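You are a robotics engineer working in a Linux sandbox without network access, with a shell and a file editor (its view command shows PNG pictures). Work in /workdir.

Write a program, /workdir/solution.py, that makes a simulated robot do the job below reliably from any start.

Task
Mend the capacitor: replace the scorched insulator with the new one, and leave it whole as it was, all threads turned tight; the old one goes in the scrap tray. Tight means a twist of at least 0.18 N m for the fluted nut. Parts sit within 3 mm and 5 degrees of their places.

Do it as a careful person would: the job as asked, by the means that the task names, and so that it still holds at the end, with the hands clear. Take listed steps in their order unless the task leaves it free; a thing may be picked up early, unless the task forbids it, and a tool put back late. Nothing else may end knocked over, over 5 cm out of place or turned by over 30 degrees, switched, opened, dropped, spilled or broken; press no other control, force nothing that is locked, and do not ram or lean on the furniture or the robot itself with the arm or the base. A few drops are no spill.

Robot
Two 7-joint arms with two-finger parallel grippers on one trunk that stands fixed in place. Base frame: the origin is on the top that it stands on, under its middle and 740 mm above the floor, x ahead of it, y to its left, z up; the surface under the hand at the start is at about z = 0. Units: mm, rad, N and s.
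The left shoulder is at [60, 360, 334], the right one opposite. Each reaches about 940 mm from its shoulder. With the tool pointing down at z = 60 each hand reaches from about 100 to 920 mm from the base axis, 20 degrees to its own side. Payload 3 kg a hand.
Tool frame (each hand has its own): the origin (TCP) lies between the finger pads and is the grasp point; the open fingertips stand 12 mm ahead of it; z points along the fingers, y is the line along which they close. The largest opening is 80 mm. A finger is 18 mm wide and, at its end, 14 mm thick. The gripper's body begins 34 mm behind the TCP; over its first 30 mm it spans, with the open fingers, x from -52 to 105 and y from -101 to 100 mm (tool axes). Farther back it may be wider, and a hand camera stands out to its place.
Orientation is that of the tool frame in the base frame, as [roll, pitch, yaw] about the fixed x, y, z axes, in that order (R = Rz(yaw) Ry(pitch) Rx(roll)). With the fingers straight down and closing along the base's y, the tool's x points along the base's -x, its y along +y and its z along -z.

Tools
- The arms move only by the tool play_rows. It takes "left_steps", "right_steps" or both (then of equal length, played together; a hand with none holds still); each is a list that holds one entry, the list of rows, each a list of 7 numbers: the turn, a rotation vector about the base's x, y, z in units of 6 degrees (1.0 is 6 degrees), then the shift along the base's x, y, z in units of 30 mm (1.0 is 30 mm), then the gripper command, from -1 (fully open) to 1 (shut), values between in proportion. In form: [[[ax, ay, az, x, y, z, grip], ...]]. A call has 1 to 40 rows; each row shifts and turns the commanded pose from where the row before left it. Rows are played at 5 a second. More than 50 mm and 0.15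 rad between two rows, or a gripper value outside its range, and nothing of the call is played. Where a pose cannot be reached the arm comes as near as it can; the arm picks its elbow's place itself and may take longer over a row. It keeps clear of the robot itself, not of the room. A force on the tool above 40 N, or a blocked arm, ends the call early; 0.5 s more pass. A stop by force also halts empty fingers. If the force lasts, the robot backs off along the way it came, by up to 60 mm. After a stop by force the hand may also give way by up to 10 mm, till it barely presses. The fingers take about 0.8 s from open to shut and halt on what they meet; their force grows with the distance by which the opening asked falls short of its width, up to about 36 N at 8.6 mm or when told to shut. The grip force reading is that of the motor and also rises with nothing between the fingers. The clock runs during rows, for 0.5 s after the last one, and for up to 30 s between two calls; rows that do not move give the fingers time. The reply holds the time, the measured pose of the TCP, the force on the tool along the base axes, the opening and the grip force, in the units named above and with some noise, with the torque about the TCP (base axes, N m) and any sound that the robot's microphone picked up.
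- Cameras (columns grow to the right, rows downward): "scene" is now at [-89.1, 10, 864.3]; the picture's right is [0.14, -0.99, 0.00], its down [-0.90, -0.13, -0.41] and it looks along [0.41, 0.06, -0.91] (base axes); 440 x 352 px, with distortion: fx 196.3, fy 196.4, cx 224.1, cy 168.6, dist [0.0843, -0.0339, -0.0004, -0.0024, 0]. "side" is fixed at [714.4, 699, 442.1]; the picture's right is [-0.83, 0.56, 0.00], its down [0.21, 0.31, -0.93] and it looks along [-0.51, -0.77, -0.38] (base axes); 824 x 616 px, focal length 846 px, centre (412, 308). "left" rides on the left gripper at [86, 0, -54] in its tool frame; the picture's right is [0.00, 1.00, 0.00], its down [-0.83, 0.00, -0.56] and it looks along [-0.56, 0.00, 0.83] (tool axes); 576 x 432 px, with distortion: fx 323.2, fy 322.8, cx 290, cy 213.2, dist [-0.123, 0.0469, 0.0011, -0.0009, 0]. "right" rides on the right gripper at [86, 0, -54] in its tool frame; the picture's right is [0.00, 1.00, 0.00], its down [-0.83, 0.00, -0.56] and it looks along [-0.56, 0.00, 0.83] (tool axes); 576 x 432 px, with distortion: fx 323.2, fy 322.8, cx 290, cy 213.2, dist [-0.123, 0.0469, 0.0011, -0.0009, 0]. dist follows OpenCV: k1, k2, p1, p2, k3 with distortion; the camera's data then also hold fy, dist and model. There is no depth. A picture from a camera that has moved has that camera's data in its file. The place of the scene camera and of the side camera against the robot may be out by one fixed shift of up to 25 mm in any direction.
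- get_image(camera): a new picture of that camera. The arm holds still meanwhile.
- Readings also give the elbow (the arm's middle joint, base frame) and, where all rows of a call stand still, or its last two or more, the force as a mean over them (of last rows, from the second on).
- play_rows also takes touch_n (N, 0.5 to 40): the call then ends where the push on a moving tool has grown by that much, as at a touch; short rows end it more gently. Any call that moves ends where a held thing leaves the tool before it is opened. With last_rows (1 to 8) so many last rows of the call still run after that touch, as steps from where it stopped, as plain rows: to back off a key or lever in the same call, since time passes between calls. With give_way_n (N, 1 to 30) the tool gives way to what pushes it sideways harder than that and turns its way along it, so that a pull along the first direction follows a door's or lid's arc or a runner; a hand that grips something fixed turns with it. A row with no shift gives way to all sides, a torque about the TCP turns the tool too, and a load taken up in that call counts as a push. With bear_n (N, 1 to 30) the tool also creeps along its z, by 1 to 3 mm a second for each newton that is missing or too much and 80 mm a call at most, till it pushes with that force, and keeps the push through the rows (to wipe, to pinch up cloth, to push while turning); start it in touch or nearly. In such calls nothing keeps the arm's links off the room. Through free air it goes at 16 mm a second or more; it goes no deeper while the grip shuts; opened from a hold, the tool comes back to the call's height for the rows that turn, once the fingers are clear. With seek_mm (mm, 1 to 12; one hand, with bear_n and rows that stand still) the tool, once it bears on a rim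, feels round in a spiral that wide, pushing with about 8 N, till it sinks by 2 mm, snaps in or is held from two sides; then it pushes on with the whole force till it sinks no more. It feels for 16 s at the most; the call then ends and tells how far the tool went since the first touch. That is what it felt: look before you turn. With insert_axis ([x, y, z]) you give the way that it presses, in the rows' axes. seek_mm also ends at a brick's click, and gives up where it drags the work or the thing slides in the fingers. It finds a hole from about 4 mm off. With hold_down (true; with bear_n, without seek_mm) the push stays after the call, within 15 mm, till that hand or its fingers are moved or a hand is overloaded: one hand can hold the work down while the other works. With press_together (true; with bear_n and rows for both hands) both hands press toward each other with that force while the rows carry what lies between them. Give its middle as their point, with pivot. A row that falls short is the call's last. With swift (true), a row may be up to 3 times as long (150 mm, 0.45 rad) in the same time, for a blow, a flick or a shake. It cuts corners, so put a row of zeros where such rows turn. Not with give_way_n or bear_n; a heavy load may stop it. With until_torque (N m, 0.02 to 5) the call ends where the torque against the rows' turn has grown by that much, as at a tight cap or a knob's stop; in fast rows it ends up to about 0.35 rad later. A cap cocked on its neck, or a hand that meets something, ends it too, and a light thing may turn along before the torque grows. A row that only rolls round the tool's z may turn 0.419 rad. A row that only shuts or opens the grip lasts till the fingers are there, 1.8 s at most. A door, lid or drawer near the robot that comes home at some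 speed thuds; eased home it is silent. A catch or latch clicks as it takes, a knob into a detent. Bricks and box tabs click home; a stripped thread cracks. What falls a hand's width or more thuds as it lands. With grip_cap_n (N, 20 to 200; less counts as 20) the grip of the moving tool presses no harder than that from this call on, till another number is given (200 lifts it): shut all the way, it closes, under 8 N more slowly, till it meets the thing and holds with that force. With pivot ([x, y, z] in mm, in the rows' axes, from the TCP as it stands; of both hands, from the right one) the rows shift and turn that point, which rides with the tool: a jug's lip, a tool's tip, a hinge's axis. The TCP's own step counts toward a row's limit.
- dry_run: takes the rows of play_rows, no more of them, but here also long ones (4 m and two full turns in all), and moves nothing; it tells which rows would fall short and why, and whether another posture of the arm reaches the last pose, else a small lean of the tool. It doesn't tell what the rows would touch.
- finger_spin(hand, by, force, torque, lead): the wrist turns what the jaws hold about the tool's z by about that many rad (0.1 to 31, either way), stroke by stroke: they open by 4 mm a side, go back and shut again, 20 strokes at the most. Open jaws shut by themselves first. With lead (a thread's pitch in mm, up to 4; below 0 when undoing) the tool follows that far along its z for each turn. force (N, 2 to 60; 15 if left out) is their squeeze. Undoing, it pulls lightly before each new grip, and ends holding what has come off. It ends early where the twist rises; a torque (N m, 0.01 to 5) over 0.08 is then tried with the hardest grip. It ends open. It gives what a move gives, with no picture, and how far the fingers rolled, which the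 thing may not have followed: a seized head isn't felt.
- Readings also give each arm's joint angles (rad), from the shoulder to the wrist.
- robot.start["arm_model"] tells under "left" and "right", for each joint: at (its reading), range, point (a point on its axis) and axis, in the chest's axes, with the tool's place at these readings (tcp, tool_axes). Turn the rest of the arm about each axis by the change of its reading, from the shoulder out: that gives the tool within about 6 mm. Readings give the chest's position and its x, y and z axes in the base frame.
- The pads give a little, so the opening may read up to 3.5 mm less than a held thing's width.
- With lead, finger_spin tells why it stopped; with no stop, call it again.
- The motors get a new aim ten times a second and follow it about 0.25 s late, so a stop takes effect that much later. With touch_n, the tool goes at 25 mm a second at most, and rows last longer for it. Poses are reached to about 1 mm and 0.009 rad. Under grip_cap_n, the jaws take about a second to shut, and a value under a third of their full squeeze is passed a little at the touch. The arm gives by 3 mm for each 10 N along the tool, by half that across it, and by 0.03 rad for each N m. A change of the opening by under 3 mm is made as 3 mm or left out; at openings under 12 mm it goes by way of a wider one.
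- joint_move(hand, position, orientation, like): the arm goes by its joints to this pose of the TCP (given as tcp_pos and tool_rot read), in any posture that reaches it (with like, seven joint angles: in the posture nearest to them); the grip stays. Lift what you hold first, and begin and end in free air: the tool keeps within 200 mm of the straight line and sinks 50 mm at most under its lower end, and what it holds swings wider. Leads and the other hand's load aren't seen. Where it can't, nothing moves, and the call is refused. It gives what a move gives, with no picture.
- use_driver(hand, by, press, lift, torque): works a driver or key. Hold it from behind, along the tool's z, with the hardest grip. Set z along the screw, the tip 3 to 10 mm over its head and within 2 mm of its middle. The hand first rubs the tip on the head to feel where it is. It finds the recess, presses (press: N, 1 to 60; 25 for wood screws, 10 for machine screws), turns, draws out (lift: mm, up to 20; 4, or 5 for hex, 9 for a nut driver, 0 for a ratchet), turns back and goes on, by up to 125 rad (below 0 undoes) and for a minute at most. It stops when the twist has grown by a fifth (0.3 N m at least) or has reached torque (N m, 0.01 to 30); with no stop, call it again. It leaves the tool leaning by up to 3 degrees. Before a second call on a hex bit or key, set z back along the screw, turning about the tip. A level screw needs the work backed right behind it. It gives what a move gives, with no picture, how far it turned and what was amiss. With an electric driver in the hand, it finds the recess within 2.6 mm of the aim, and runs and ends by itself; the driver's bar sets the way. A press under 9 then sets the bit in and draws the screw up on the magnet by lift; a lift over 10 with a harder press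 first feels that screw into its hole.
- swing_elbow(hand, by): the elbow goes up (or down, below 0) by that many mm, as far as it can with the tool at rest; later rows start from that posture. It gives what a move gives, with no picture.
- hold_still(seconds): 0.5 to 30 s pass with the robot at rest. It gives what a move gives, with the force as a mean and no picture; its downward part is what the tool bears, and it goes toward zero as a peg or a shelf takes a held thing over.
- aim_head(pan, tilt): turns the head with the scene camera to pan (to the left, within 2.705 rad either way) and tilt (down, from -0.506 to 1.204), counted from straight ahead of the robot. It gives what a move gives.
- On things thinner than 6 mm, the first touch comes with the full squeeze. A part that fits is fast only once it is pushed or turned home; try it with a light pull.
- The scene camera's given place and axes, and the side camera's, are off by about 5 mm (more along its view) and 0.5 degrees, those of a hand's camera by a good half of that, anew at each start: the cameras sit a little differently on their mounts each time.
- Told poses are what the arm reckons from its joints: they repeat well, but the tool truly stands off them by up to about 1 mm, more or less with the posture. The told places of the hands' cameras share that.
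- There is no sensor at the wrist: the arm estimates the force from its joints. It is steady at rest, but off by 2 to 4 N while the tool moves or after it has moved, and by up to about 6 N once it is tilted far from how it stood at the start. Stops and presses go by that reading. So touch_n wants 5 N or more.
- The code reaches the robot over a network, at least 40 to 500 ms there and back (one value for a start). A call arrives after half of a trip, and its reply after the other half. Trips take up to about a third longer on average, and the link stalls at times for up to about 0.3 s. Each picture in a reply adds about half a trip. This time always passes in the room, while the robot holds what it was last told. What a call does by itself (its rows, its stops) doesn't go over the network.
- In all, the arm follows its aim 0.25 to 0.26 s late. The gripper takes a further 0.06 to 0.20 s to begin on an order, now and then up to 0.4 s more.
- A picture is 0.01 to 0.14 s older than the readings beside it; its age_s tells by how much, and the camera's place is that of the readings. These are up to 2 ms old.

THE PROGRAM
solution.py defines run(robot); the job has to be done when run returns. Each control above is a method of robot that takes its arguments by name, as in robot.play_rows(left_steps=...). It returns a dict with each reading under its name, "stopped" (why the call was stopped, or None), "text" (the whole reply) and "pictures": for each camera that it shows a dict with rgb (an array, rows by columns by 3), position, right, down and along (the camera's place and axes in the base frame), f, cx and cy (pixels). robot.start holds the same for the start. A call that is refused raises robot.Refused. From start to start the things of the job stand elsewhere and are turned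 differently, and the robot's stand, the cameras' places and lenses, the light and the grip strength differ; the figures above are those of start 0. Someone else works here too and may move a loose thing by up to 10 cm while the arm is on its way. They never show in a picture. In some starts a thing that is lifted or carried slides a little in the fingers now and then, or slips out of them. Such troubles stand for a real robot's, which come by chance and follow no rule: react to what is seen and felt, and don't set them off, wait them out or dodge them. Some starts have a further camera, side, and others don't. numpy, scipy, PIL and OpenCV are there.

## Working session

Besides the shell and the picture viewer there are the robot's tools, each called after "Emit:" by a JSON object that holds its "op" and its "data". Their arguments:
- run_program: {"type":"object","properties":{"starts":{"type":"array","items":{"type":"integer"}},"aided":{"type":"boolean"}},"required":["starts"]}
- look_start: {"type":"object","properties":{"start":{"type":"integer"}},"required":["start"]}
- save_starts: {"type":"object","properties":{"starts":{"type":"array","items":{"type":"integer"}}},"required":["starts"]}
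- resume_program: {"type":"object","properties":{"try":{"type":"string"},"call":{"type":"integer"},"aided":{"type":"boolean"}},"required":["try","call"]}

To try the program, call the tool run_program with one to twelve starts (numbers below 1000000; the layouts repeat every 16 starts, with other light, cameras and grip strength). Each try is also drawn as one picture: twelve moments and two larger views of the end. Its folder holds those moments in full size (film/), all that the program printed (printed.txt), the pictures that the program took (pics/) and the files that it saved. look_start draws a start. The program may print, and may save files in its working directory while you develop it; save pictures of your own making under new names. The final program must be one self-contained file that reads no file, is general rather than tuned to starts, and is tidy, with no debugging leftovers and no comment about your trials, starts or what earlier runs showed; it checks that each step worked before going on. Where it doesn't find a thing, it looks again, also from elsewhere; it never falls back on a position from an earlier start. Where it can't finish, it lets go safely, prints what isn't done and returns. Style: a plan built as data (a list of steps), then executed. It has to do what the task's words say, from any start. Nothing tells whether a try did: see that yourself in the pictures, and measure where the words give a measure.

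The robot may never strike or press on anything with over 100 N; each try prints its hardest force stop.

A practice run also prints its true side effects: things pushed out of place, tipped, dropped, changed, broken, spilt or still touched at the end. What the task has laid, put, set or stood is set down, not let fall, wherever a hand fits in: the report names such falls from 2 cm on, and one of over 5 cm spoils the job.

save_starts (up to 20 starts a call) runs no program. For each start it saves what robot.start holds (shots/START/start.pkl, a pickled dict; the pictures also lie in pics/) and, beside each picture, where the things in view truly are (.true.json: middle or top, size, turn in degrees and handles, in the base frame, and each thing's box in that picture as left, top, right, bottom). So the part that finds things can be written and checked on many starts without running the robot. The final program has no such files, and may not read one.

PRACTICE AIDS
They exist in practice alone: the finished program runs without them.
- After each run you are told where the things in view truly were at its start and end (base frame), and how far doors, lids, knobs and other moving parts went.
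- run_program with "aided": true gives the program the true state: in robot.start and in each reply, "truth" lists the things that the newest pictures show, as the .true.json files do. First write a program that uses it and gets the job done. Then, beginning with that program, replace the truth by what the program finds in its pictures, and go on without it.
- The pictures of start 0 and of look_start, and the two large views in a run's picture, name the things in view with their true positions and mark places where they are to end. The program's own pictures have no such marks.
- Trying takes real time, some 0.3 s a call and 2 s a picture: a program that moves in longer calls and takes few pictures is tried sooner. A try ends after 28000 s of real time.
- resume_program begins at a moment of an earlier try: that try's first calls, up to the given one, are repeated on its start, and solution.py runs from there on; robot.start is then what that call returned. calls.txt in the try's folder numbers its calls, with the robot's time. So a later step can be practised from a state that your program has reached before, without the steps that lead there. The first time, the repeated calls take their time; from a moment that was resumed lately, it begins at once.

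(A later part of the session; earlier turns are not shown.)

```bash
cd /workdir && ls && wc -l src/*.py dev/*.py && cat src/a_vision.py
```

```text
build.py
dev
pics
runs
shots
solution.py
src
start0
   487 src/a_vision.py
   255 src/b_arm.py
   740 src/c_job.py
   429 dev/a_vision_v1.py
    37 dev/exp10.py
    40 dev/exp11.py
    40 dev/exp12.py
    48 dev/exp13.py
    32 dev/exp14.py
   138 dev/harness.py
    35 dev/kin.py
    26 dev/layouts.py
    39 dev/lib0.py
    47 dev/lib1.py
    15 dev/mont.py
     9 dev/mp.py
    18 dev/t1.py
    13 dev/t2.py
    37 dev/t3.py
    19 dev/t4.py
    20 dev/t5.py
    21 dev/t6.py
    24 dev/t7.py
    22 dev/vt.py
  2591 total
import copy
import math
import re
from dataclasses import dataclass, replace

import cv2
import numpy as np
from scipy.spatial.transform import Rotation

# ---------------------------------------------------------------- frames
# Lengths are mm, angles rad. A frame is a 4 x 4 matrix. The "hand frame" is the
# tool frame turned so that z points up and the hand camera looks along +x.

FLIP = np.diag([-1.0, 1.0, -1.0])


def frame(x=0.0, y=0.0, z=0.0, yaw=0.0, pitch=0.0, roll=0.0):
    m = np.eye(4)
    m[:3, :3] = Rotation.from_euler("xyz", [roll, pitch, yaw]).as_matrix()
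    m[:3, 3] = x, y, z
    return m


def apply(m, points):
    return np.asarray(points, float) @ m[:3, :3].T + m[:3, 3]


def inverse(m):
    return np.linalg.inv(m)


def yaw_of(m):
    return math.atan2(m[1, 0], m[0, 0])


def heading(angle):
    return np.array([math.cos(angle), math.sin(angle)])


def wrap(angle, period=2 * math.pi):
    return (angle + period / 2) % period - period / 2


def hand_frame(reading, side):
    m = frame(*reading[side + "_tcp_pos"], *reading[side + "_tool_rot"][::-1])
    m[:3, :3] = m[:3, :3] @ FLIP
    return m


def camera_frame(picture):
    m = np.eye(4)
    m[:3] = np.column_stack([picture[key] for key in ("right", "down", "along", "position")])
    m[:3, :3] = Rotation.from_matrix(m[:3, :3]).as_matrix()
    return m


# ---------------------------------------------------------------- solids

def line(a, b, step=3.0):
    """Points along a straight edge, with its direction at each."""
    a, b = np.array(a, float), np.array(b, float)
    length = np.linalg.norm(b - a)
    n = int(np.clip(length / step, 2, 60))
    return np.hstack([a + np.outer((np.arange(n) + 0.5) / n, b - a), np.tile((b - a) / length, (n, 1))])


def arc(x, y, z, radius, middle=0.0, half=math.pi):
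    """Points along a level arc, with its direction at each."""
    n = max(3, int(half * max(radius, 8) / 1.2))
    a = middle + half * (2 * (np.arange(n) + 0.5) / n - 1)
    c, s = np.cos(a), np.sin(a)
    return np.column_stack([x + radius * c, y + radius * s, np.full(n, z), -s, c, np.zeros(n)])


def crossing(start, step, low, high):
    """The stretch of t over which start + t * step lies between low and high."""
    step = np.where(np.abs(step) < 1e-9, 1e-9, step)
    a, b = (low - start) / step, (high - start) / step
    return np.minimum(a, b), np.maximum(a, b)


@dataclass(frozen=True)
class Box:
    length: float
    width: float
    bottom: float
    top: float
    x: float = 0.0
    y: float = 0.0
    bevel: float = 0.0

    def edges(self, eye):
        corners = np.array([[1, -1], [1, 1], [-1, 1], [-1, -1]]) * [self.length / 2, self.width / 2] + [self.x, self.y]
        found = []
        for k, (a, b) in enumerate(zip(corners, np.roll(corners, -1, 0))):
            out = heading(k * math.pi / 2)
            slant = (eye[:2] - a) @ out / max(eye[2] - self.top, 1.0)
            levels = [(self.bevel, self.top) if slant < -1 else (0.0, self.top - self.bevel)]
            if slant * (self.top - self.bottom) > 0.012 * np.linalg.norm(eye - [*(a + b) / 2, self.top]):
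                levels.append((0.0, self.bottom + self.bevel))
            found += [line([*a - inset * out, z], [*b - inset * out, z]) for inset, z in levels]
        return np.vstack(found)

    def hides(self, points, eye):
        half = np.array([self.length, self.width]) / 2 + 1.0
        low, high = [*([self.x, self.y] - half), self.bottom], [*([self.x, self.y] + half), self.top]
        near, far = crossing(points, eye - points, np.array(low), np.array(high))
        return np.maximum(near.max(1), 1e-3) < np.minimum(far.min(1), 1.0)

    def heights(self, xy, margin):
        inside = (np.abs(xy - [self.x, self.y]) < np.array([self.length, self.width]) / 2 + margin).all(-1)
        return np.where(inside, self.top, -np.inf)


@dataclass(frozen=True)
class Peg:
    radius: float
    bottom: float
    top: float
    x: float = 0.0
    y: float = 0.0
    bevel: float = 0.0

    def edges(self, eye):
        away = np.array([self.x, self.y]) - eye[:2]
        middle, top = math.atan2(away[1], away[0]), self.top - self.bevel
        if np.linalg.norm(away) * (top - self.bottom) < 0.01 * eye[2] ** 2 or np.linalg.norm(away) < 1.5 * self.radius:
            return arc(self.x, self.y, top, self.radius)
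        half = math.acos(self.radius / np.linalg.norm(away))
        found = [arc(self.x, self.y, top, self.radius, middle, math.pi - half),
                 arc(self.x, self.y, self.bottom, self.radius, middle + math.pi, half)]
        for side in (-half, half):
            foot = np.array([self.x, self.y]) - self.radius * heading(middle + side)
            found.append(line([*foot, self.bottom], [*foot, top], 1.2))
        return np.vstack(found)

    def hides(self, points, eye):
        step = eye - points
        near, far = crossing(points[:, 2], step[:, 2], self.bottom, self.top)
        near, far = np.maximum(near, 1e-3), np.minimum(far, 1.0)
        offset = points[:, :2] - [self.x, self.y]
        t = np.clip(-(offset * step[:, :2]).sum(1) / ((step[:, :2] ** 2).sum(1) + 1e-9), near, far)
        return (near < far) & (np.linalg.norm(offset + t[:, None] * step[:, :2], axis=1) < self.radius + 1.0)

    def heights(self, xy, margin):
        return np.where(np.linalg.norm(xy - [self.x, self.y], axis=-1) < self.radius + margin, self.top, -np.inf)


@dataclass(frozen=True)
class Ring:
    """The rim of a hole, or a round mark."""
    radius: float
    top: float
    x: float = 0.0
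    y: float = 0.0

    def edges(self, eye):
        return arc(self.x, self.y, self.top, self.radius)

    def hides(self, points, eye):
        return np.zeros(len(points), bool)


@dataclass(frozen=True)
class Easel:
    """A sheet that leans back from y = foot, on a stand that reaches as far behind the origin."""
    length: float
    foot: float
    slope: float
    top: float

    def edges(self, eye):
        x, back = self.length / 2, self.foot + (self.top - 4) / self.slope
        corners = [(-x, self.foot, 4), (x, self.foot, 4), (x, back, self.top), (-x, back, self.top)]
        return np.vstack([line(a, b) for a, b in zip(corners, corners[1:] + corners[:1])])

    def hides(self, points, eye):
        start, end = (self.slope * (p[..., 1] - self.foot) - p[..., 2] for p in (points, eye))
        met = points + (start / (start - end + 1e-9))[:, None] * (eye - points)
        return (start * end < 0) & (np.abs(met[:, 0]) < self.length / 2 + 5) & (met[:, 2] < self.top)

    def heights(self, xy, margin):
        inside = (np.abs(xy) < np.array([self.length / 2, -self.foot]) + margin + 5).all(-1)
        return np.where(inside, np.clip(self.slope * (xy[..., 1] + margin + 5 - self.foot), 10, self.top), -np.inf)


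def bodies(solids):
    return [solid for solid in solids if not isinstance(solid, Ring)]


def fingers(opening):
    """The two fingers in the hand frame."""
    pads = [Box(20, 17, -13, 14, 0, side * (opening / 2 + 8)) for side in (-1, 1)]
    return pads + [Box(24, 45, 10, 50, 0, side * (opening / 2 + 27)) for side in (-1, 1)]


# ---------------------------------------------------------------- pictures

class View:
    """One picture of a hand camera, with the pose of the hand and what stands in its way."""

    def __init__(self, picture, told_mount, mount, screens):
        self.hand = camera_frame(picture) @ inverse(told_mount)
        self.mount = mount
        self.screens = screens
        self.focal = np.array([picture["f"], picture.get("fy", picture["f"])])
        self.centre = np.array([picture["cx"], picture["cy"]])
        self.dist = np.resize(np.append(picture.get("dist", []), np.zeros(5)), 5)
        self.image = cv2.GaussianBlur(picture["rgb"].astype(np.float32), (0, 0), 0.7)
        self.log = np.log(cv2.GaussianBlur(self.image, (0, 0), 1.0) + 10)
        self.size = np.array(self.image.shape[1::-1])

    def screened_by(self, screens):
        """The same view with other screens: pairs of a frame (in the hand frame) and solids."""
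        view = copy.copy(self)
        view.screens = screens
        return view

    def from_base(self):
        return inverse(self.hand @ self.mount)

    def project(self, points):
        """Pixels of points that are given in the camera's frame, and which of them are in the picture."""
        x, y = (points[..., k] / np.maximum(points[..., 2], 1.0) for k in (0, 1))
        k1, k2, p1, p2, k3 = self.dist
        r2 = np.minimum(x * x + y * y, 2.5)
        gain = 1 + r2 * (k1 + r2 * (k2 + r2 * k3))
        pixels = np.stack([x * gain + 2 * p1 * x * y + p2 * (r2 + 2 * x * x),
                           y * gain + 2 * p2 * x * y + p1 * (r2 + 2 * y * y)], -1) * self.focal + self.centre
        return pixels, (points[..., 2] > 1) & (r2 < 2.5) & ((pixels > 3) & (pixels < self.size - 4)).all(-1)

    def screened(self, points):
        """Which points (camera frame) the screens hide."""
        hidden = np.zeros(len(points), bool)
        for pose, solids in self.screens:
            m = inverse(pose) @ self.mount
            local = apply(m, points)
            for solid in solids:
                hidden |= solid.hides(local, m[:3, 3])
        return hidden

    def outline(self, solids, to_camera):
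        """The visible edge points of the solids: places, pixels and normals in the picture."""
        eye = inverse(to_camera)[:3, 3]
        found = []
        for solid in solids:
            edges = solid.edges(eye)
            for other in solids:
                if other is not solid:
                    edges = edges[~other.hides(edges[:, :3], eye)]
            found.append(edges)
        edges = np.vstack(found)
        points = apply(to_camera, edges[:, :3])
        pixels, inside = self.project(points)
        along = self.project(apply(to_camera, edges[:, :3] + 0.5 * edges[:, 3:]))[0] - pixels
        along /= np.linalg.norm(along, axis=1, keepdims=True) + 1e-9
        keep = inside & ~self.screened(points)
        return edges[keep, :3], pixels[keep], (along[:, ::-1] * [1, -1])[keep]

    def steepness(self, pixels, normals, offsets):
        """How fast the colour changes across each edge point, at the given offsets along its normal."""
        if not len(pixels):
            return np.zeros((0, len(offsets)))
        change = 0
        for sideways in (-1.5, 0, 1.5):
            at = (pixels + sideways * normals[:, ::-1] * [1, -1])[:, None] + offsets[:, None] * normals[:, None]
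            ahead, behind = (cv2.remap(self.image, (at + d * normals[:, None]).astype(np.float32), None,
                                       cv2.INTER_CUBIC, borderMode=cv2.BORDER_REPLICATE) for d in (0.5, -0.5))
            change = change + (ahead - behind) / 3
        return np.linalg.norm(change, axis=2)

    def nearest_edges(self, pixels, normals, span):
        """For each point the offset of the likeliest edge within span pixels, and a weight for it."""
        offsets = np.arange(-span - 0.5, span + 0.75, 0.5)
        steep = self.steepness(pixels, normals, offsets)
        left, mid, right = steep[:, :-2], steep[:, 1:-1], steep[:, 2:]
        clear = np.clip((mid - 1.5) / 6, 0, 1) * ((mid >= left) & (mid > right))
        best = (clear * np.minimum(mid, 25) ** 0.7 * np.exp(-(offsets[1:-1] / span) ** 2)).argmax(1)
        left, mid, right, clear = (a[np.arange(len(best)), best] for a in (left, mid, right, clear))
        return offsets[1 + best] + 0.25 * (right - left) / np.maximum(2 * mid - left - right, 1e-6) * (clear > 0), clear


def fit(views, solids, to_camera, start, spread, spans=(6, 3, 2, 2)):
    """Fit the edges of the solids to the pictures.

    to_camera(x, view) is their frame for the parameters x, which begin at start and are known to about spread;
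    the first two are level shifts. Returns the support, from 0 to 1, and the parameters. The support is the share
    of the visible edges that the pictures bear out, with lengthwise and crosswise edges counting alike.
    """
    start, spread = np.array(start, float), np.array(spread, float)
    x = start.copy()
    for span in spans:
        matches, weights = [], []
        for view in views:
            points, pixels, normals = view.outline(solids, to_camera(x, view))
            offsets, clear = view.nearest_edges(pixels, normals, span)
            matches.append((view, points, pixels + offsets[:, None] * normals, normals))
            weights.append(clear)
        weights = np.concatenate(weights)
        if len(weights) < 12:
            return 0.0, x

        def misses(values):
            return np.concatenate([((view.project(apply(to_camera(values, view), points))[0] - seen) * normals).sum(1)
                                   for view, points, seen, normals in matches])

        miss = misses(x)
        slopes = np.column_stack([(misses(x + 0.01 * step) - miss) * 100 for step in np.diag(spread)])
        change = np.zeros(len(x))
        for scale in (span / 2, span / 3, span / 4, span / 4):
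            weighted = slopes.T * weights / (1 + ((miss + slopes @ change) / scale) ** 2)
            change = -np.linalg.solve(weighted @ slopes + np.eye(len(x)), weighted @ miss + (x - start) / spread)
        x = x + change * spread
    shifts = slopes[:, :2] / (np.linalg.norm(slopes[:, :2], axis=1, keepdims=True) + 1e-9)
    borne = shifts[(np.abs(misses(x)) < 1.0) & (weights > 0.2)]
    return math.sqrt(max(np.linalg.det(borne.T @ borne), 0) / np.linalg.det(shifts.T @ shifts + np.eye(2))), x


def best_fits(views, solids, to_camera, starts, spread):
    """The fits from the most promising of the starts, the best first."""
    if len(starts) > 5:
        starts = sorted(starts, key=lambda start: -fit(views, solids, to_camera, start, spread, (6,))[0])[:5]
    return sorted((fit(views, solids, to_camera, start, spread) for start in starts), key=lambda found: -found[0])


def on_table(x, view):
    return view.from_base() @ frame(*x)


def in_hand(x, view):
    return inverse(view.mount) @ frame(*x)


def level_map(view, values, xs, ys, z):
    """A picture's values laid onto the level z; NaN where that place isn't seen."""
    grid = np.stack([*np.meshgrid(xs, ys, indexing="ij"), np.full((len(xs), len(ys)), z)], -1)
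    points = apply(view.from_base(), grid.reshape(-1, 3))
    pixels, seen = view.project(points)
    seen[seen] = ~view.screened(points[seen])
    laid = cv2.remap(values, pixels.reshape(len(xs), len(ys), 2).astype(np.float32), None, cv2.INTER_LINEAR)
    laid[~seen.reshape(len(xs), len(ys))] = np.nan
    return laid


def search(views, kind, centre, reach, yaws, grain, count):
    """The count best places (x, y, z, yaw) around centre for an outline that stands out in the kind's tint."""
    cell = grain / 2
    steps = int(reach / grain)
    border = int((np.hypot(*kind.border[:, :2].T).max() + grain) / cell) + 2
    ticks = cell * np.arange(-2 * steps - border, 2 * steps + border + 1)
    xs, ys = centre[0] + ticks, centre[1] + ticks
    places = np.stack(np.meshgrid(xs[border:-border:2], ys[border:-border:2], indexing="ij"), -1)
    maps = {z: np.array([level_map(view, view.log @ np.float32(kind.tint), xs, ys, centre[2] + z) for view in views])
            for z in np.unique(kind.border[:, 4:])}
    to_eyes = np.float32([inverse(view.from_base())[:2, 3] - places for view in views])

    def at(z, offset):
        i, j = border + np.round(offset / cell).astype(int)
        return maps[z][:, i:i + 4 * steps + 1:2, j:j + 4 * steps + 1:2]

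    scores = []
    for yaw in yaws:
        turn = frame(yaw=yaw)[:2, :2]
        total = seen = 0
        for x, y, nx, ny, facing_z, averted_z in kind.border:
            point, out = turn @ [x, y], turn @ [nx, ny]
            contrast = at(averted_z, point - grain * out) - at(averted_z, point + grain * out)
            if facing_z != averted_z:
                contrast = np.where(to_eyes @ np.float32(out) > point @ out,
                                    at(facing_z, point - grain * out) - at(facing_z, point + grain * out), contrast)
            total = total + np.nansum(np.clip(contrast, -1, 1), 0)
            seen = seen + np.isfinite(contrast).sum(0)
        scores.append(total / (seen + 0.3 * len(kind.border)))
    scores = np.array(scores)
    best_yaw, scores = scores.argmax(0), scores.max(0)
    found = []
    while len(found) < count and scores.max() > 0.2:
        index = np.unravel_index(scores.argmax(), scores.shape)
        found.append(np.array([*places[index], centre[2], yaws[best_yaw[index]]]))
        scores[np.linalg.norm(places - places[index], axis=-1) < 4 * grain] = 0
    return found


def bare_table(views, xs, ys, sure_places):
    """Where the pictures show bare table: smooth, of the table's hue, and joined to the sure places."""
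    bare = np.zeros((len(xs), len(ys)), bool)
    sure = tuple(np.abs(ticks[:, None] - sure_places[:, k]).argmin(0) for k, ticks in enumerate((xs, ys)))
    for view in views:
        grey = view.log.mean(2)
        rough = np.hypot(cv2.Sobel(grey, cv2.CV_32F, 1, 0), cv2.Sobel(grey, cv2.CV_32F, 0, 1)) / 8
        layers = np.dstack([cv2.dilate(rough, np.ones((3, 3))), cv2.blur(view.log - grey[..., None], (5, 5))])
        laid = level_map(view, layers, xs, ys, 0.0)
        if np.isfinite(laid[sure][:, 0]).sum() < 10:
            continue
        hue = np.nanmedian(laid[sure], 0)[1:]
        smooth = (laid[..., 0] < 0.03) & (np.linalg.norm(laid[..., 1:] - hue, axis=2) < 0.08)
        smooth = cv2.morphologyEx(smooth.astype(np.uint8), cv2.MORPH_OPEN, np.ones((3, 3)))
        labels = cv2.connectedComponents(smooth, connectivity=4)[1]
        votes = np.bincount(labels[sure], minlength=labels.max() + 1)
        bare |= (labels > 0) & (votes[labels] >= 3)
    return bare


# ---------------------------------------------------------------- the things of the job
# Each has its origin under its middle and x along its length. A pose is (x, y, z, yaw).

@dataclass(frozen=True)
class Grip:
    width: float        # between the shut jaws
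    height: float       # of the TCP over the thing's underside
    opening: float      # of the jaws on the way there
    play: float = 0.0   # how far from the middle the jaws may take it; 0 if they take it by a round part


@dataclass(frozen=True, eq=False)
class Kind:
    length: float
    width: float
    height: float
    solids: tuple
    border: np.ndarray       # outline points: x, y, outward normal, height if that side is seen, height if not
    tint: tuple              # weights of log red, green, blue under which that outline stands out by about 1
    grip: Grip = None
    grain: float = 6.0       # step of the search for it
    period: float = math.pi  # the turn after which it looks the same; 0 if round


def oblong_border(length, width, bottom, top):
    sides = [(length * t, s * width / 2, 0, s, bottom, top) for t in np.linspace(-0.44, 0.44, 8) for s in (-1, 1)]
    ends = [(s * length / 2, width * t, s, 0, bottom, top) for t in np.linspace(-0.3, 0.3, 5) for s in (-1, 1)]
    return np.array(sides + ends, float)


def round_border(radius, bottom, top):
    return np.array([(*radius * heading(a), *heading(a), bottom, top) for a in np.arange(16) * math.pi / 8])


def easel_border(easel):
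    foot = [(x, easel.foot, 0, -1, 4, 4) for x in np.linspace(-0.45, 0.45, 12) * easel.length]
    sides = [(s * easel.length / 2, easel.foot + z / easel.slope, s, 0, z + 4, z + 4)
             for z in (20, 50, 80, 120, 160, 200) for s in (-1, 1)]
    return np.array(foot + sides, float)


def holes(radius, top):
    return tuple(Ring(radius, top, x) for x in STUDS)


STUDS = (-50.0, 50.0)
STUD_TOP = 92.0
THREAD_LENGTH = 7.0
PITCH = 1.25
REST_HEIGHT = 22.0
TRAY_FLOOR = 4.0
EASEL = Easel(420, -96, 1.73, 264)

CHASSIS = Kind(220, 110, STUD_TOP,
               (Box(220, 110, 0, 14, bevel=2), Box(140, 40, 42, 48, bevel=0.5),
                *(Ring(3.3, 16.5, x, y) for x in (-95, 95) for y in (-40, 40)),
                *(Peg(4, 48, STUD_TOP, x, bevel=1.2) for x in STUDS)),
               oblong_border(220, 110, 2, 12), (-2.5, 0, 2.5), Grip(14, 85, 30))
NEW_INSULATOR = Kind(176, 54, 5, (Box(176, 54, 0, 5), *holes(5, 5)), oblong_border(176, 54, 5, 5), (1, 1, 1),
                     Grip(54, 11.7, 78, 60))
OLD_INSULATOR = replace(NEW_INSULATOR, tint=(1, 2.5, -2))
TERMINAL_PLATE = Kind(140, 40, 38, (Box(140, 40, 0, 6, bevel=0.5), Peg(7, 6, 38, bevel=1), *holes(5, 6)),
                      round_border(7, 8, 37), (1, 1, -2), Grip(40, 12.7, 62, 40), grain=4)
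BRIDGE = Kind(132, 28, 10, (Box(132, 28, 0, 10, bevel=0.3), Ring(8, 10), *holes(5, 10)),
              oblong_border(132, 28, 0, 10), (2.5, -1, -2), Grip(28, 13.2, 48, 45))
NUT = Kind(26, 26, 14, (Peg(12.15, 3, 14, bevel=0.3), Ring(4.2, 14)), round_border(12.2, 3, 14),
           (-0.7, -0.7, -0.7), Grip(24.5, 15, 38), grain=4, period=0)
TRAY = Kind(240, 110, 35, (Box(240, 110, 0, 35, bevel=1),), oblong_border(240, 110, 0, 35), (1.4, -0.7, -0.7))
LEAFLET = Kind(420, 193, 265, (EASEL,), easel_border(EASEL), (1.6, 1, 0.4), grain=9, period=2 * math.pi)


def spot(views, kind, solids, last, reach, levels, doubt=1.0):
    """Candidates (support, pose) for a thing on one of the levels within reach of its last pose, the best first."""
    is_round = np.ptp(np.hypot(*kind.border[:, :2].T)) < 1
    notch = 1.6 * kind.grain / kind.length
    turns = np.arange(-kind.period / 2, kind.period / 2, notch) if kind.period else np.zeros(1)
    starts = [last]
    for level in levels:
        for rough in search(views, kind, [*last[:2], level], reach, last[3] + (np.zeros(1) if is_round else turns),
                            kind.grain, 3):
            nearby = np.zeros(1) if is_round else notch * np.linspace(-1, 1, 7)
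            for start in search(views, kind, rough[:3], 1.7 * kind.grain, rough[3] + nearby, kind.grain / 2.5, 1):
                starts += [start + [0, 0, 0, turn] for turn in (turns[::2] if is_round else [0])]
    return best_fits(views, solids, on_table, starts, [kind.grain, kind.grain, doubt, notch if kind.period else 1e-6])
```

```bash
cd /workdir && cat src/b_arm.py
```

```text
# ---------------------------------------------------------------- the arms
# The fingers always point straight down. A place is (x, y, z, yaw) of the hand frame;
# its yaw is not wrapped, as it stands for how far the wrist is wound.

class Setback(Exception):
    """Something went wrong that another go at the step may mend."""


@dataclass(eq=False)
class Thing:
    name: str
    kind: Kind
    levels: tuple = (0.0,)    # the heights at which it may be found lying
    seat: tuple = None        # x and z of its place on the chassis
    mounted: bool = False
    lift: float = 0.0         # how far above its seat a mounted nut stands
    pose: np.ndarray = None   # where it was last seen or left


UP = np.array([0.0, 0.0, 1.0, 0.0])
MAST = np.zeros(2)
HAND_BULK = np.array([(0, 90), (0, -90), (-96, 0), (37, 0)], float)


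def spread_out(places, points):
    """For each of the places, the xy in the base frame of points that are given in the frame of that place."""
    c, s, x, y = np.cos(places[..., 3:]), np.sin(places[..., 3:]), points[:, 0], points[:, 1]
    return places[..., None, :2] + np.stack([c * x - s * y, s * x + c * y], -1)


def lattice(xs, ys, *zs):
    return np.stack(np.meshgrid(xs, ys, *zs, indexing="ij"), -1).reshape(-1, 2 + len(zs))


def ticks(low, high, step):
    return np.linspace(low, high, math.ceil((high - low) / step) + 1)


def paced(path, pace, turn_pace):
    """The path cut into equal rows of at most pace mm and turn_pace rad."""
    steps = np.diff(path, axis=0)
    effort = np.maximum(np.linalg.norm(steps[:, :3], axis=1) / pace, np.abs(steps[:, 3]) / turn_pace)
    done = np.concatenate([[0], np.cumsum(effort + 1e-6)])
    return np.column_stack([np.interp(ticks(0, done[-1], 1)[1:], done, column) for column in path.T])


class Arm:
    def __init__(self, robot, side, other_side, parking):
        start, model = robot.start, robot.start["arm_model"]
        self.robot, self.side, self.reading = robot, side, start
        self.base, other_base = (np.add(start["chest position"], model[name]["point"][0])[:2]
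                                 for name in (side, other_side))
        self.pillars = ((other_base, 120.0), (MAST, 52.0))
        self.sense = model[side]["axis"][0][2]
        self.wrist_range = model[side]["range"][6]
        self.parking = np.array([*self.base + parking[1] * heading(parking[0]), 400.0, parking[0]])
        self.told_mount = self.mount = inverse(hand_frame(start, side)) @ camera_frame(start["pictures"][side])
        self.doubt = 8.0     # how far off the camera's mount may be
        self.opening = self.width
        self.load = None     # the thing in the fingers
        self.hold = None     # its x, y, z, yaw, pitch and roll in the hand frame
        self.take_bearings()

    # what the arm knows of itself

    @property
    def width(self):
        return self.reading[self.side + "_width"]

    @property
    def place(self):
        pose = hand_frame(self.reading, self.side)
        wound = self.azimuth(pose[:3, 3]) - self.sense * self.reading[self.side + "_joint angles"][6]
        return np.array([*pose[:3, 3], wound + wrap(yaw_of(pose) - wound)])

    def take_bearings(self):
        """Go on from the measured pose. The aim that the robot holds is the goal plus a small trim."""
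        self.aim, self.goal, self.trim = hand_frame(self.reading, self.side), self.place, np.zeros(4)

    def azimuth(self, places):
        return np.arctan2(places[..., 1] - self.base[1], places[..., 0] - self.base[0])

    def reaches(self, places, margin=3.0):
        """Which places are within the arm's range and clear of the robot itself."""
        radius = np.linalg.norm(places[..., :2] - self.base, axis=-1)
        wrist = self.sense * (self.azimuth(places) - places[..., 3])
        able = (radius > 297 + margin) & (np.hypot(radius - 88, places[..., 2] - 124) < 700 - margin)
        able &= (wrist > self.wrist_range[0] + 0.25) & (wrist < self.wrist_range[1] - 0.25)
        for centre, radius in self.pillars:
            able &= np.linalg.norm(spread_out(places, HAND_BULK) - centre, axis=-1).min(-1) > radius + margin
        return able

    def underside(self, opening=None):
        """Points on the underside of the hand and of its load."""
        half = (self.opening if opening is None else opening) / 2
        if self.load:
            half = self.load.kind.grip.width / 2
        points = [lattice(ticks(-40, 40, 27), ticks(-101, 101, 26), [34]),
                  lattice(ticks(-110, 55, 28), (-30, 0, 30), [34]),
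                  lattice((-9, 9), np.outer([-1, 1], [half, half + 14]), [-12]),
                  lattice((-12, 12), np.outer([-1, 1], [half + 22, half + 40]), [12])]
        if self.load:
            x, y = self.load.kind.length / 2, self.load.kind.width / 2
            points.append(apply(frame(*self.hold), lattice(ticks(-x, x, 15), ticks(-y, y, 15), [0])))
        return np.vstack(points)

    def places_for(self, poses):
        """The places of the hand that put its load at these poses."""
        places = poses - [0, 0, *self.hold[2:4]]
        places[..., :2] = spread_out(places, -self.hold[None, :2])[..., 0, :]
        return places

    def load_pose(self):
        return np.array([*apply(hand_frame(self.reading, self.side), self.hold[:3]), self.place[3] + self.hold[3]])

    def way_to(self, goal):
        """A path to the goal that curves about the arm's own base and keeps off the rest of the robot."""
        def curve(start, end):
            polar = [[np.linalg.norm(p[:2] - self.base), self.azimuth(p), *p[2:]] for p in (start, end)]
            return np.array([[*self.base + r * heading(a), z, yaw] for r, a, z, yaw in np.linspace(*polar, 40)])

        def in_the_open(place):
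            xy = place[:2]
            for centre, radius in self.pillars * 3:
                xy = centre + (xy - centre) * max(1, (radius + 106) / np.linalg.norm(xy - centre))
            return np.array([*xy, *place[2:]])

        direct = curve(self.goal, goal)
        if self.reaches(direct[1:], margin=0).all():
            return direct
        detour = [in_the_open(place) for place in curve(in_the_open(self.goal), in_the_open(goal))]
        return np.vstack([np.linspace(self.goal, detour[0], 6), detour, np.linspace(detour[-1], goal, 6)])

    # moving

    def rows(self, aims):
        rows = []
        for old, new in zip([self.aim, *aims], aims):
            turn = Rotation.from_matrix(new[:3, :3] @ old[:3, :3].T).as_rotvec(degrees=True)
            rows.append([*map(float, turn / 6), *map(float, (new - old)[:3, 3] / 30), 1 - float(self.opening) / 40])
        return {self.side + "_steps": [rows]}

    def rows_in_reach(self, places):
        """How many of the places, taken in turn, the robot expects to reach."""
        text = self.robot.dry_run(**self.rows([frame(*place) for place in places]))["text"]
        short = re.search(r"fall short: row (\d+)", text)
        return int(short.group(1)) - 1 if short else len(places)

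    def play(self, places, **options):
        """Play a row for each place. Returns whether a touch ended the rows."""
        for first in range(0, len(places), 40):
            aims = [frame(*place + self.trim) for place in places[first:first + 40]]
            self.reading = self.robot.play_rows(**self.rows(aims), **options)
            self.aim, self.goal = aims[-1], np.array(places[first + len(aims) - 1])
            stopped = self.reading["stopped"]
            touched = bool(stopped) and "as much as was asked" in self.reading["text"]
            if touched:
                self.aim[2, 3] = self.goal[2] = self.place[2]
                self.trim[2] = 0.0
            elif stopped:
                self.take_bearings()
            self.check_load()
            if touched:
                return True
            if stopped:
                raise Setback(f"the {self.side} arm was stopped: {stopped}")
        return False

    def check_load(self):
        if self.load and (abs(self.width - self.load.kind.grip.width) > 5 or "left the tool" in self.reading["text"]):
            lost = self.forget_load()
            lost.pose[2] = 0.0
            raise Setback(f"the {lost.name} slipped out of the fingers")

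    def follow(self, path, pace=28.0):
        """Follow a path through free air."""
        self.trim = np.zeros(4)
        self.play(paced(np.vstack([self.goal, path]), pace, 0.14))
        miss = self.place - self.goal
        if np.linalg.norm(miss[:3]) > 5 or abs(miss[3]) > 0.04:
            self.take_bearings()
            raise Setback(f"the {self.side} arm fell short of its goal")

    def settle(self, place):
        """Go to a place nearby, and trim away what the arm misses it by."""
        self.play(paced(np.array([self.goal, place]), 5.0, 0.05))
        for _ in range(2):
            miss = (place - self.place) * [1, 1, 1, 0.5]
            if np.linalg.norm(miss * [1, 1, 0.5, 50]) < 0.3:
                break
            self.trim = np.clip(self.trim + miss, [-3, -3, -3, -0.01], [3, 3, 3, 0.01])
            self.play([place])

    def feel(self, z, pace=5.0, force=8.0):
        """Go straight up or down to z. Returns whether the hand met something on the way."""
        return self.play(paced(np.array([self.goal, [*self.goal[:2], z, self.goal[3]]]), pace, 1), touch_n=force)

    def roll(self, yaw, rise=0.0):
        """Roll about the fingers' axis to the yaw."""
        path = paced(np.array([self.goal, [*self.goal[:2], self.goal[2] + rise, yaw]]), 5.0, 0.4)
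        self.play([self.goal, *path])

    def set_jaws(self, opening):
        self.opening = opening
        self.reading = self.robot.play_rows(**self.rows([self.aim]))
        if self.reading["stopped"]:
            self.take_bearings()

    def straighten(self):
        """Bring the elbow back into the plane of shoulder and hand, if it has wandered off. Needs free air."""
        joints = self.reading[self.side + "_joint angles"]
        if abs(joints[2]) < 0.45:
            return
        azimuth = self.azimuth(self.goal)
        like = [self.sense * azimuth, joints[1], 0, joints[3], 0, joints[5], self.sense * (azimuth - self.goal[3])]
        try:
            self.reading = self.robot.joint_move(
                hand=self.side, position=self.goal[:3].tolist(), like=[float(angle) for angle in like],
                orientation=[math.pi, 0.0, float(wrap(self.goal[3] + math.pi))])
        except self.robot.Refused:
            return
        self.aim, self.trim = frame(*self.goal), np.zeros(4)
        if self.reading["stopped"]:
            self.take_bearings()
        self.check_load()

    # holding and seeing

    def shut_on(self, thing):
        self.set_jaws(0.0)
        if abs(self.width - thing.kind.grip.width) > 3:
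            self.set_jaws(0.0)
        if abs(self.width - thing.kind.grip.width) > 3:
            self.set_jaws(thing.kind.grip.opening)
            raise Setback(f"the jaws did not shut on the {thing.name}")

    def take_up(self, thing):
        """Note that the shut jaws now bear the thing; they have drawn it into their middle."""
        x, _, z = apply(inverse(hand_frame(self.reading, self.side)), thing.pose[:3])
        turn = thing.pose[3] - self.place[3]
        if thing.kind.grip.play:
            turn = math.pi * round(turn / math.pi)
        self.load, self.hold, thing.mounted = thing, np.array([x, 0.0, z, wrap(turn), 0.0, 0.0]), False

    def forget_load(self):
        thing, thing.pose = self.load, self.load_pose()
        self.load = None
        return thing

    def let_go(self, gap=14.0):
        self.set_jaws(min(self.forget_load().kind.grip.width + gap, 80.0))

    def look(self):
        picture = self.robot.get_image(camera=self.side)["pictures"][self.side]
        return View(picture, self.told_mount, self.mount, [(np.eye(4), fingers(self.width))])
```

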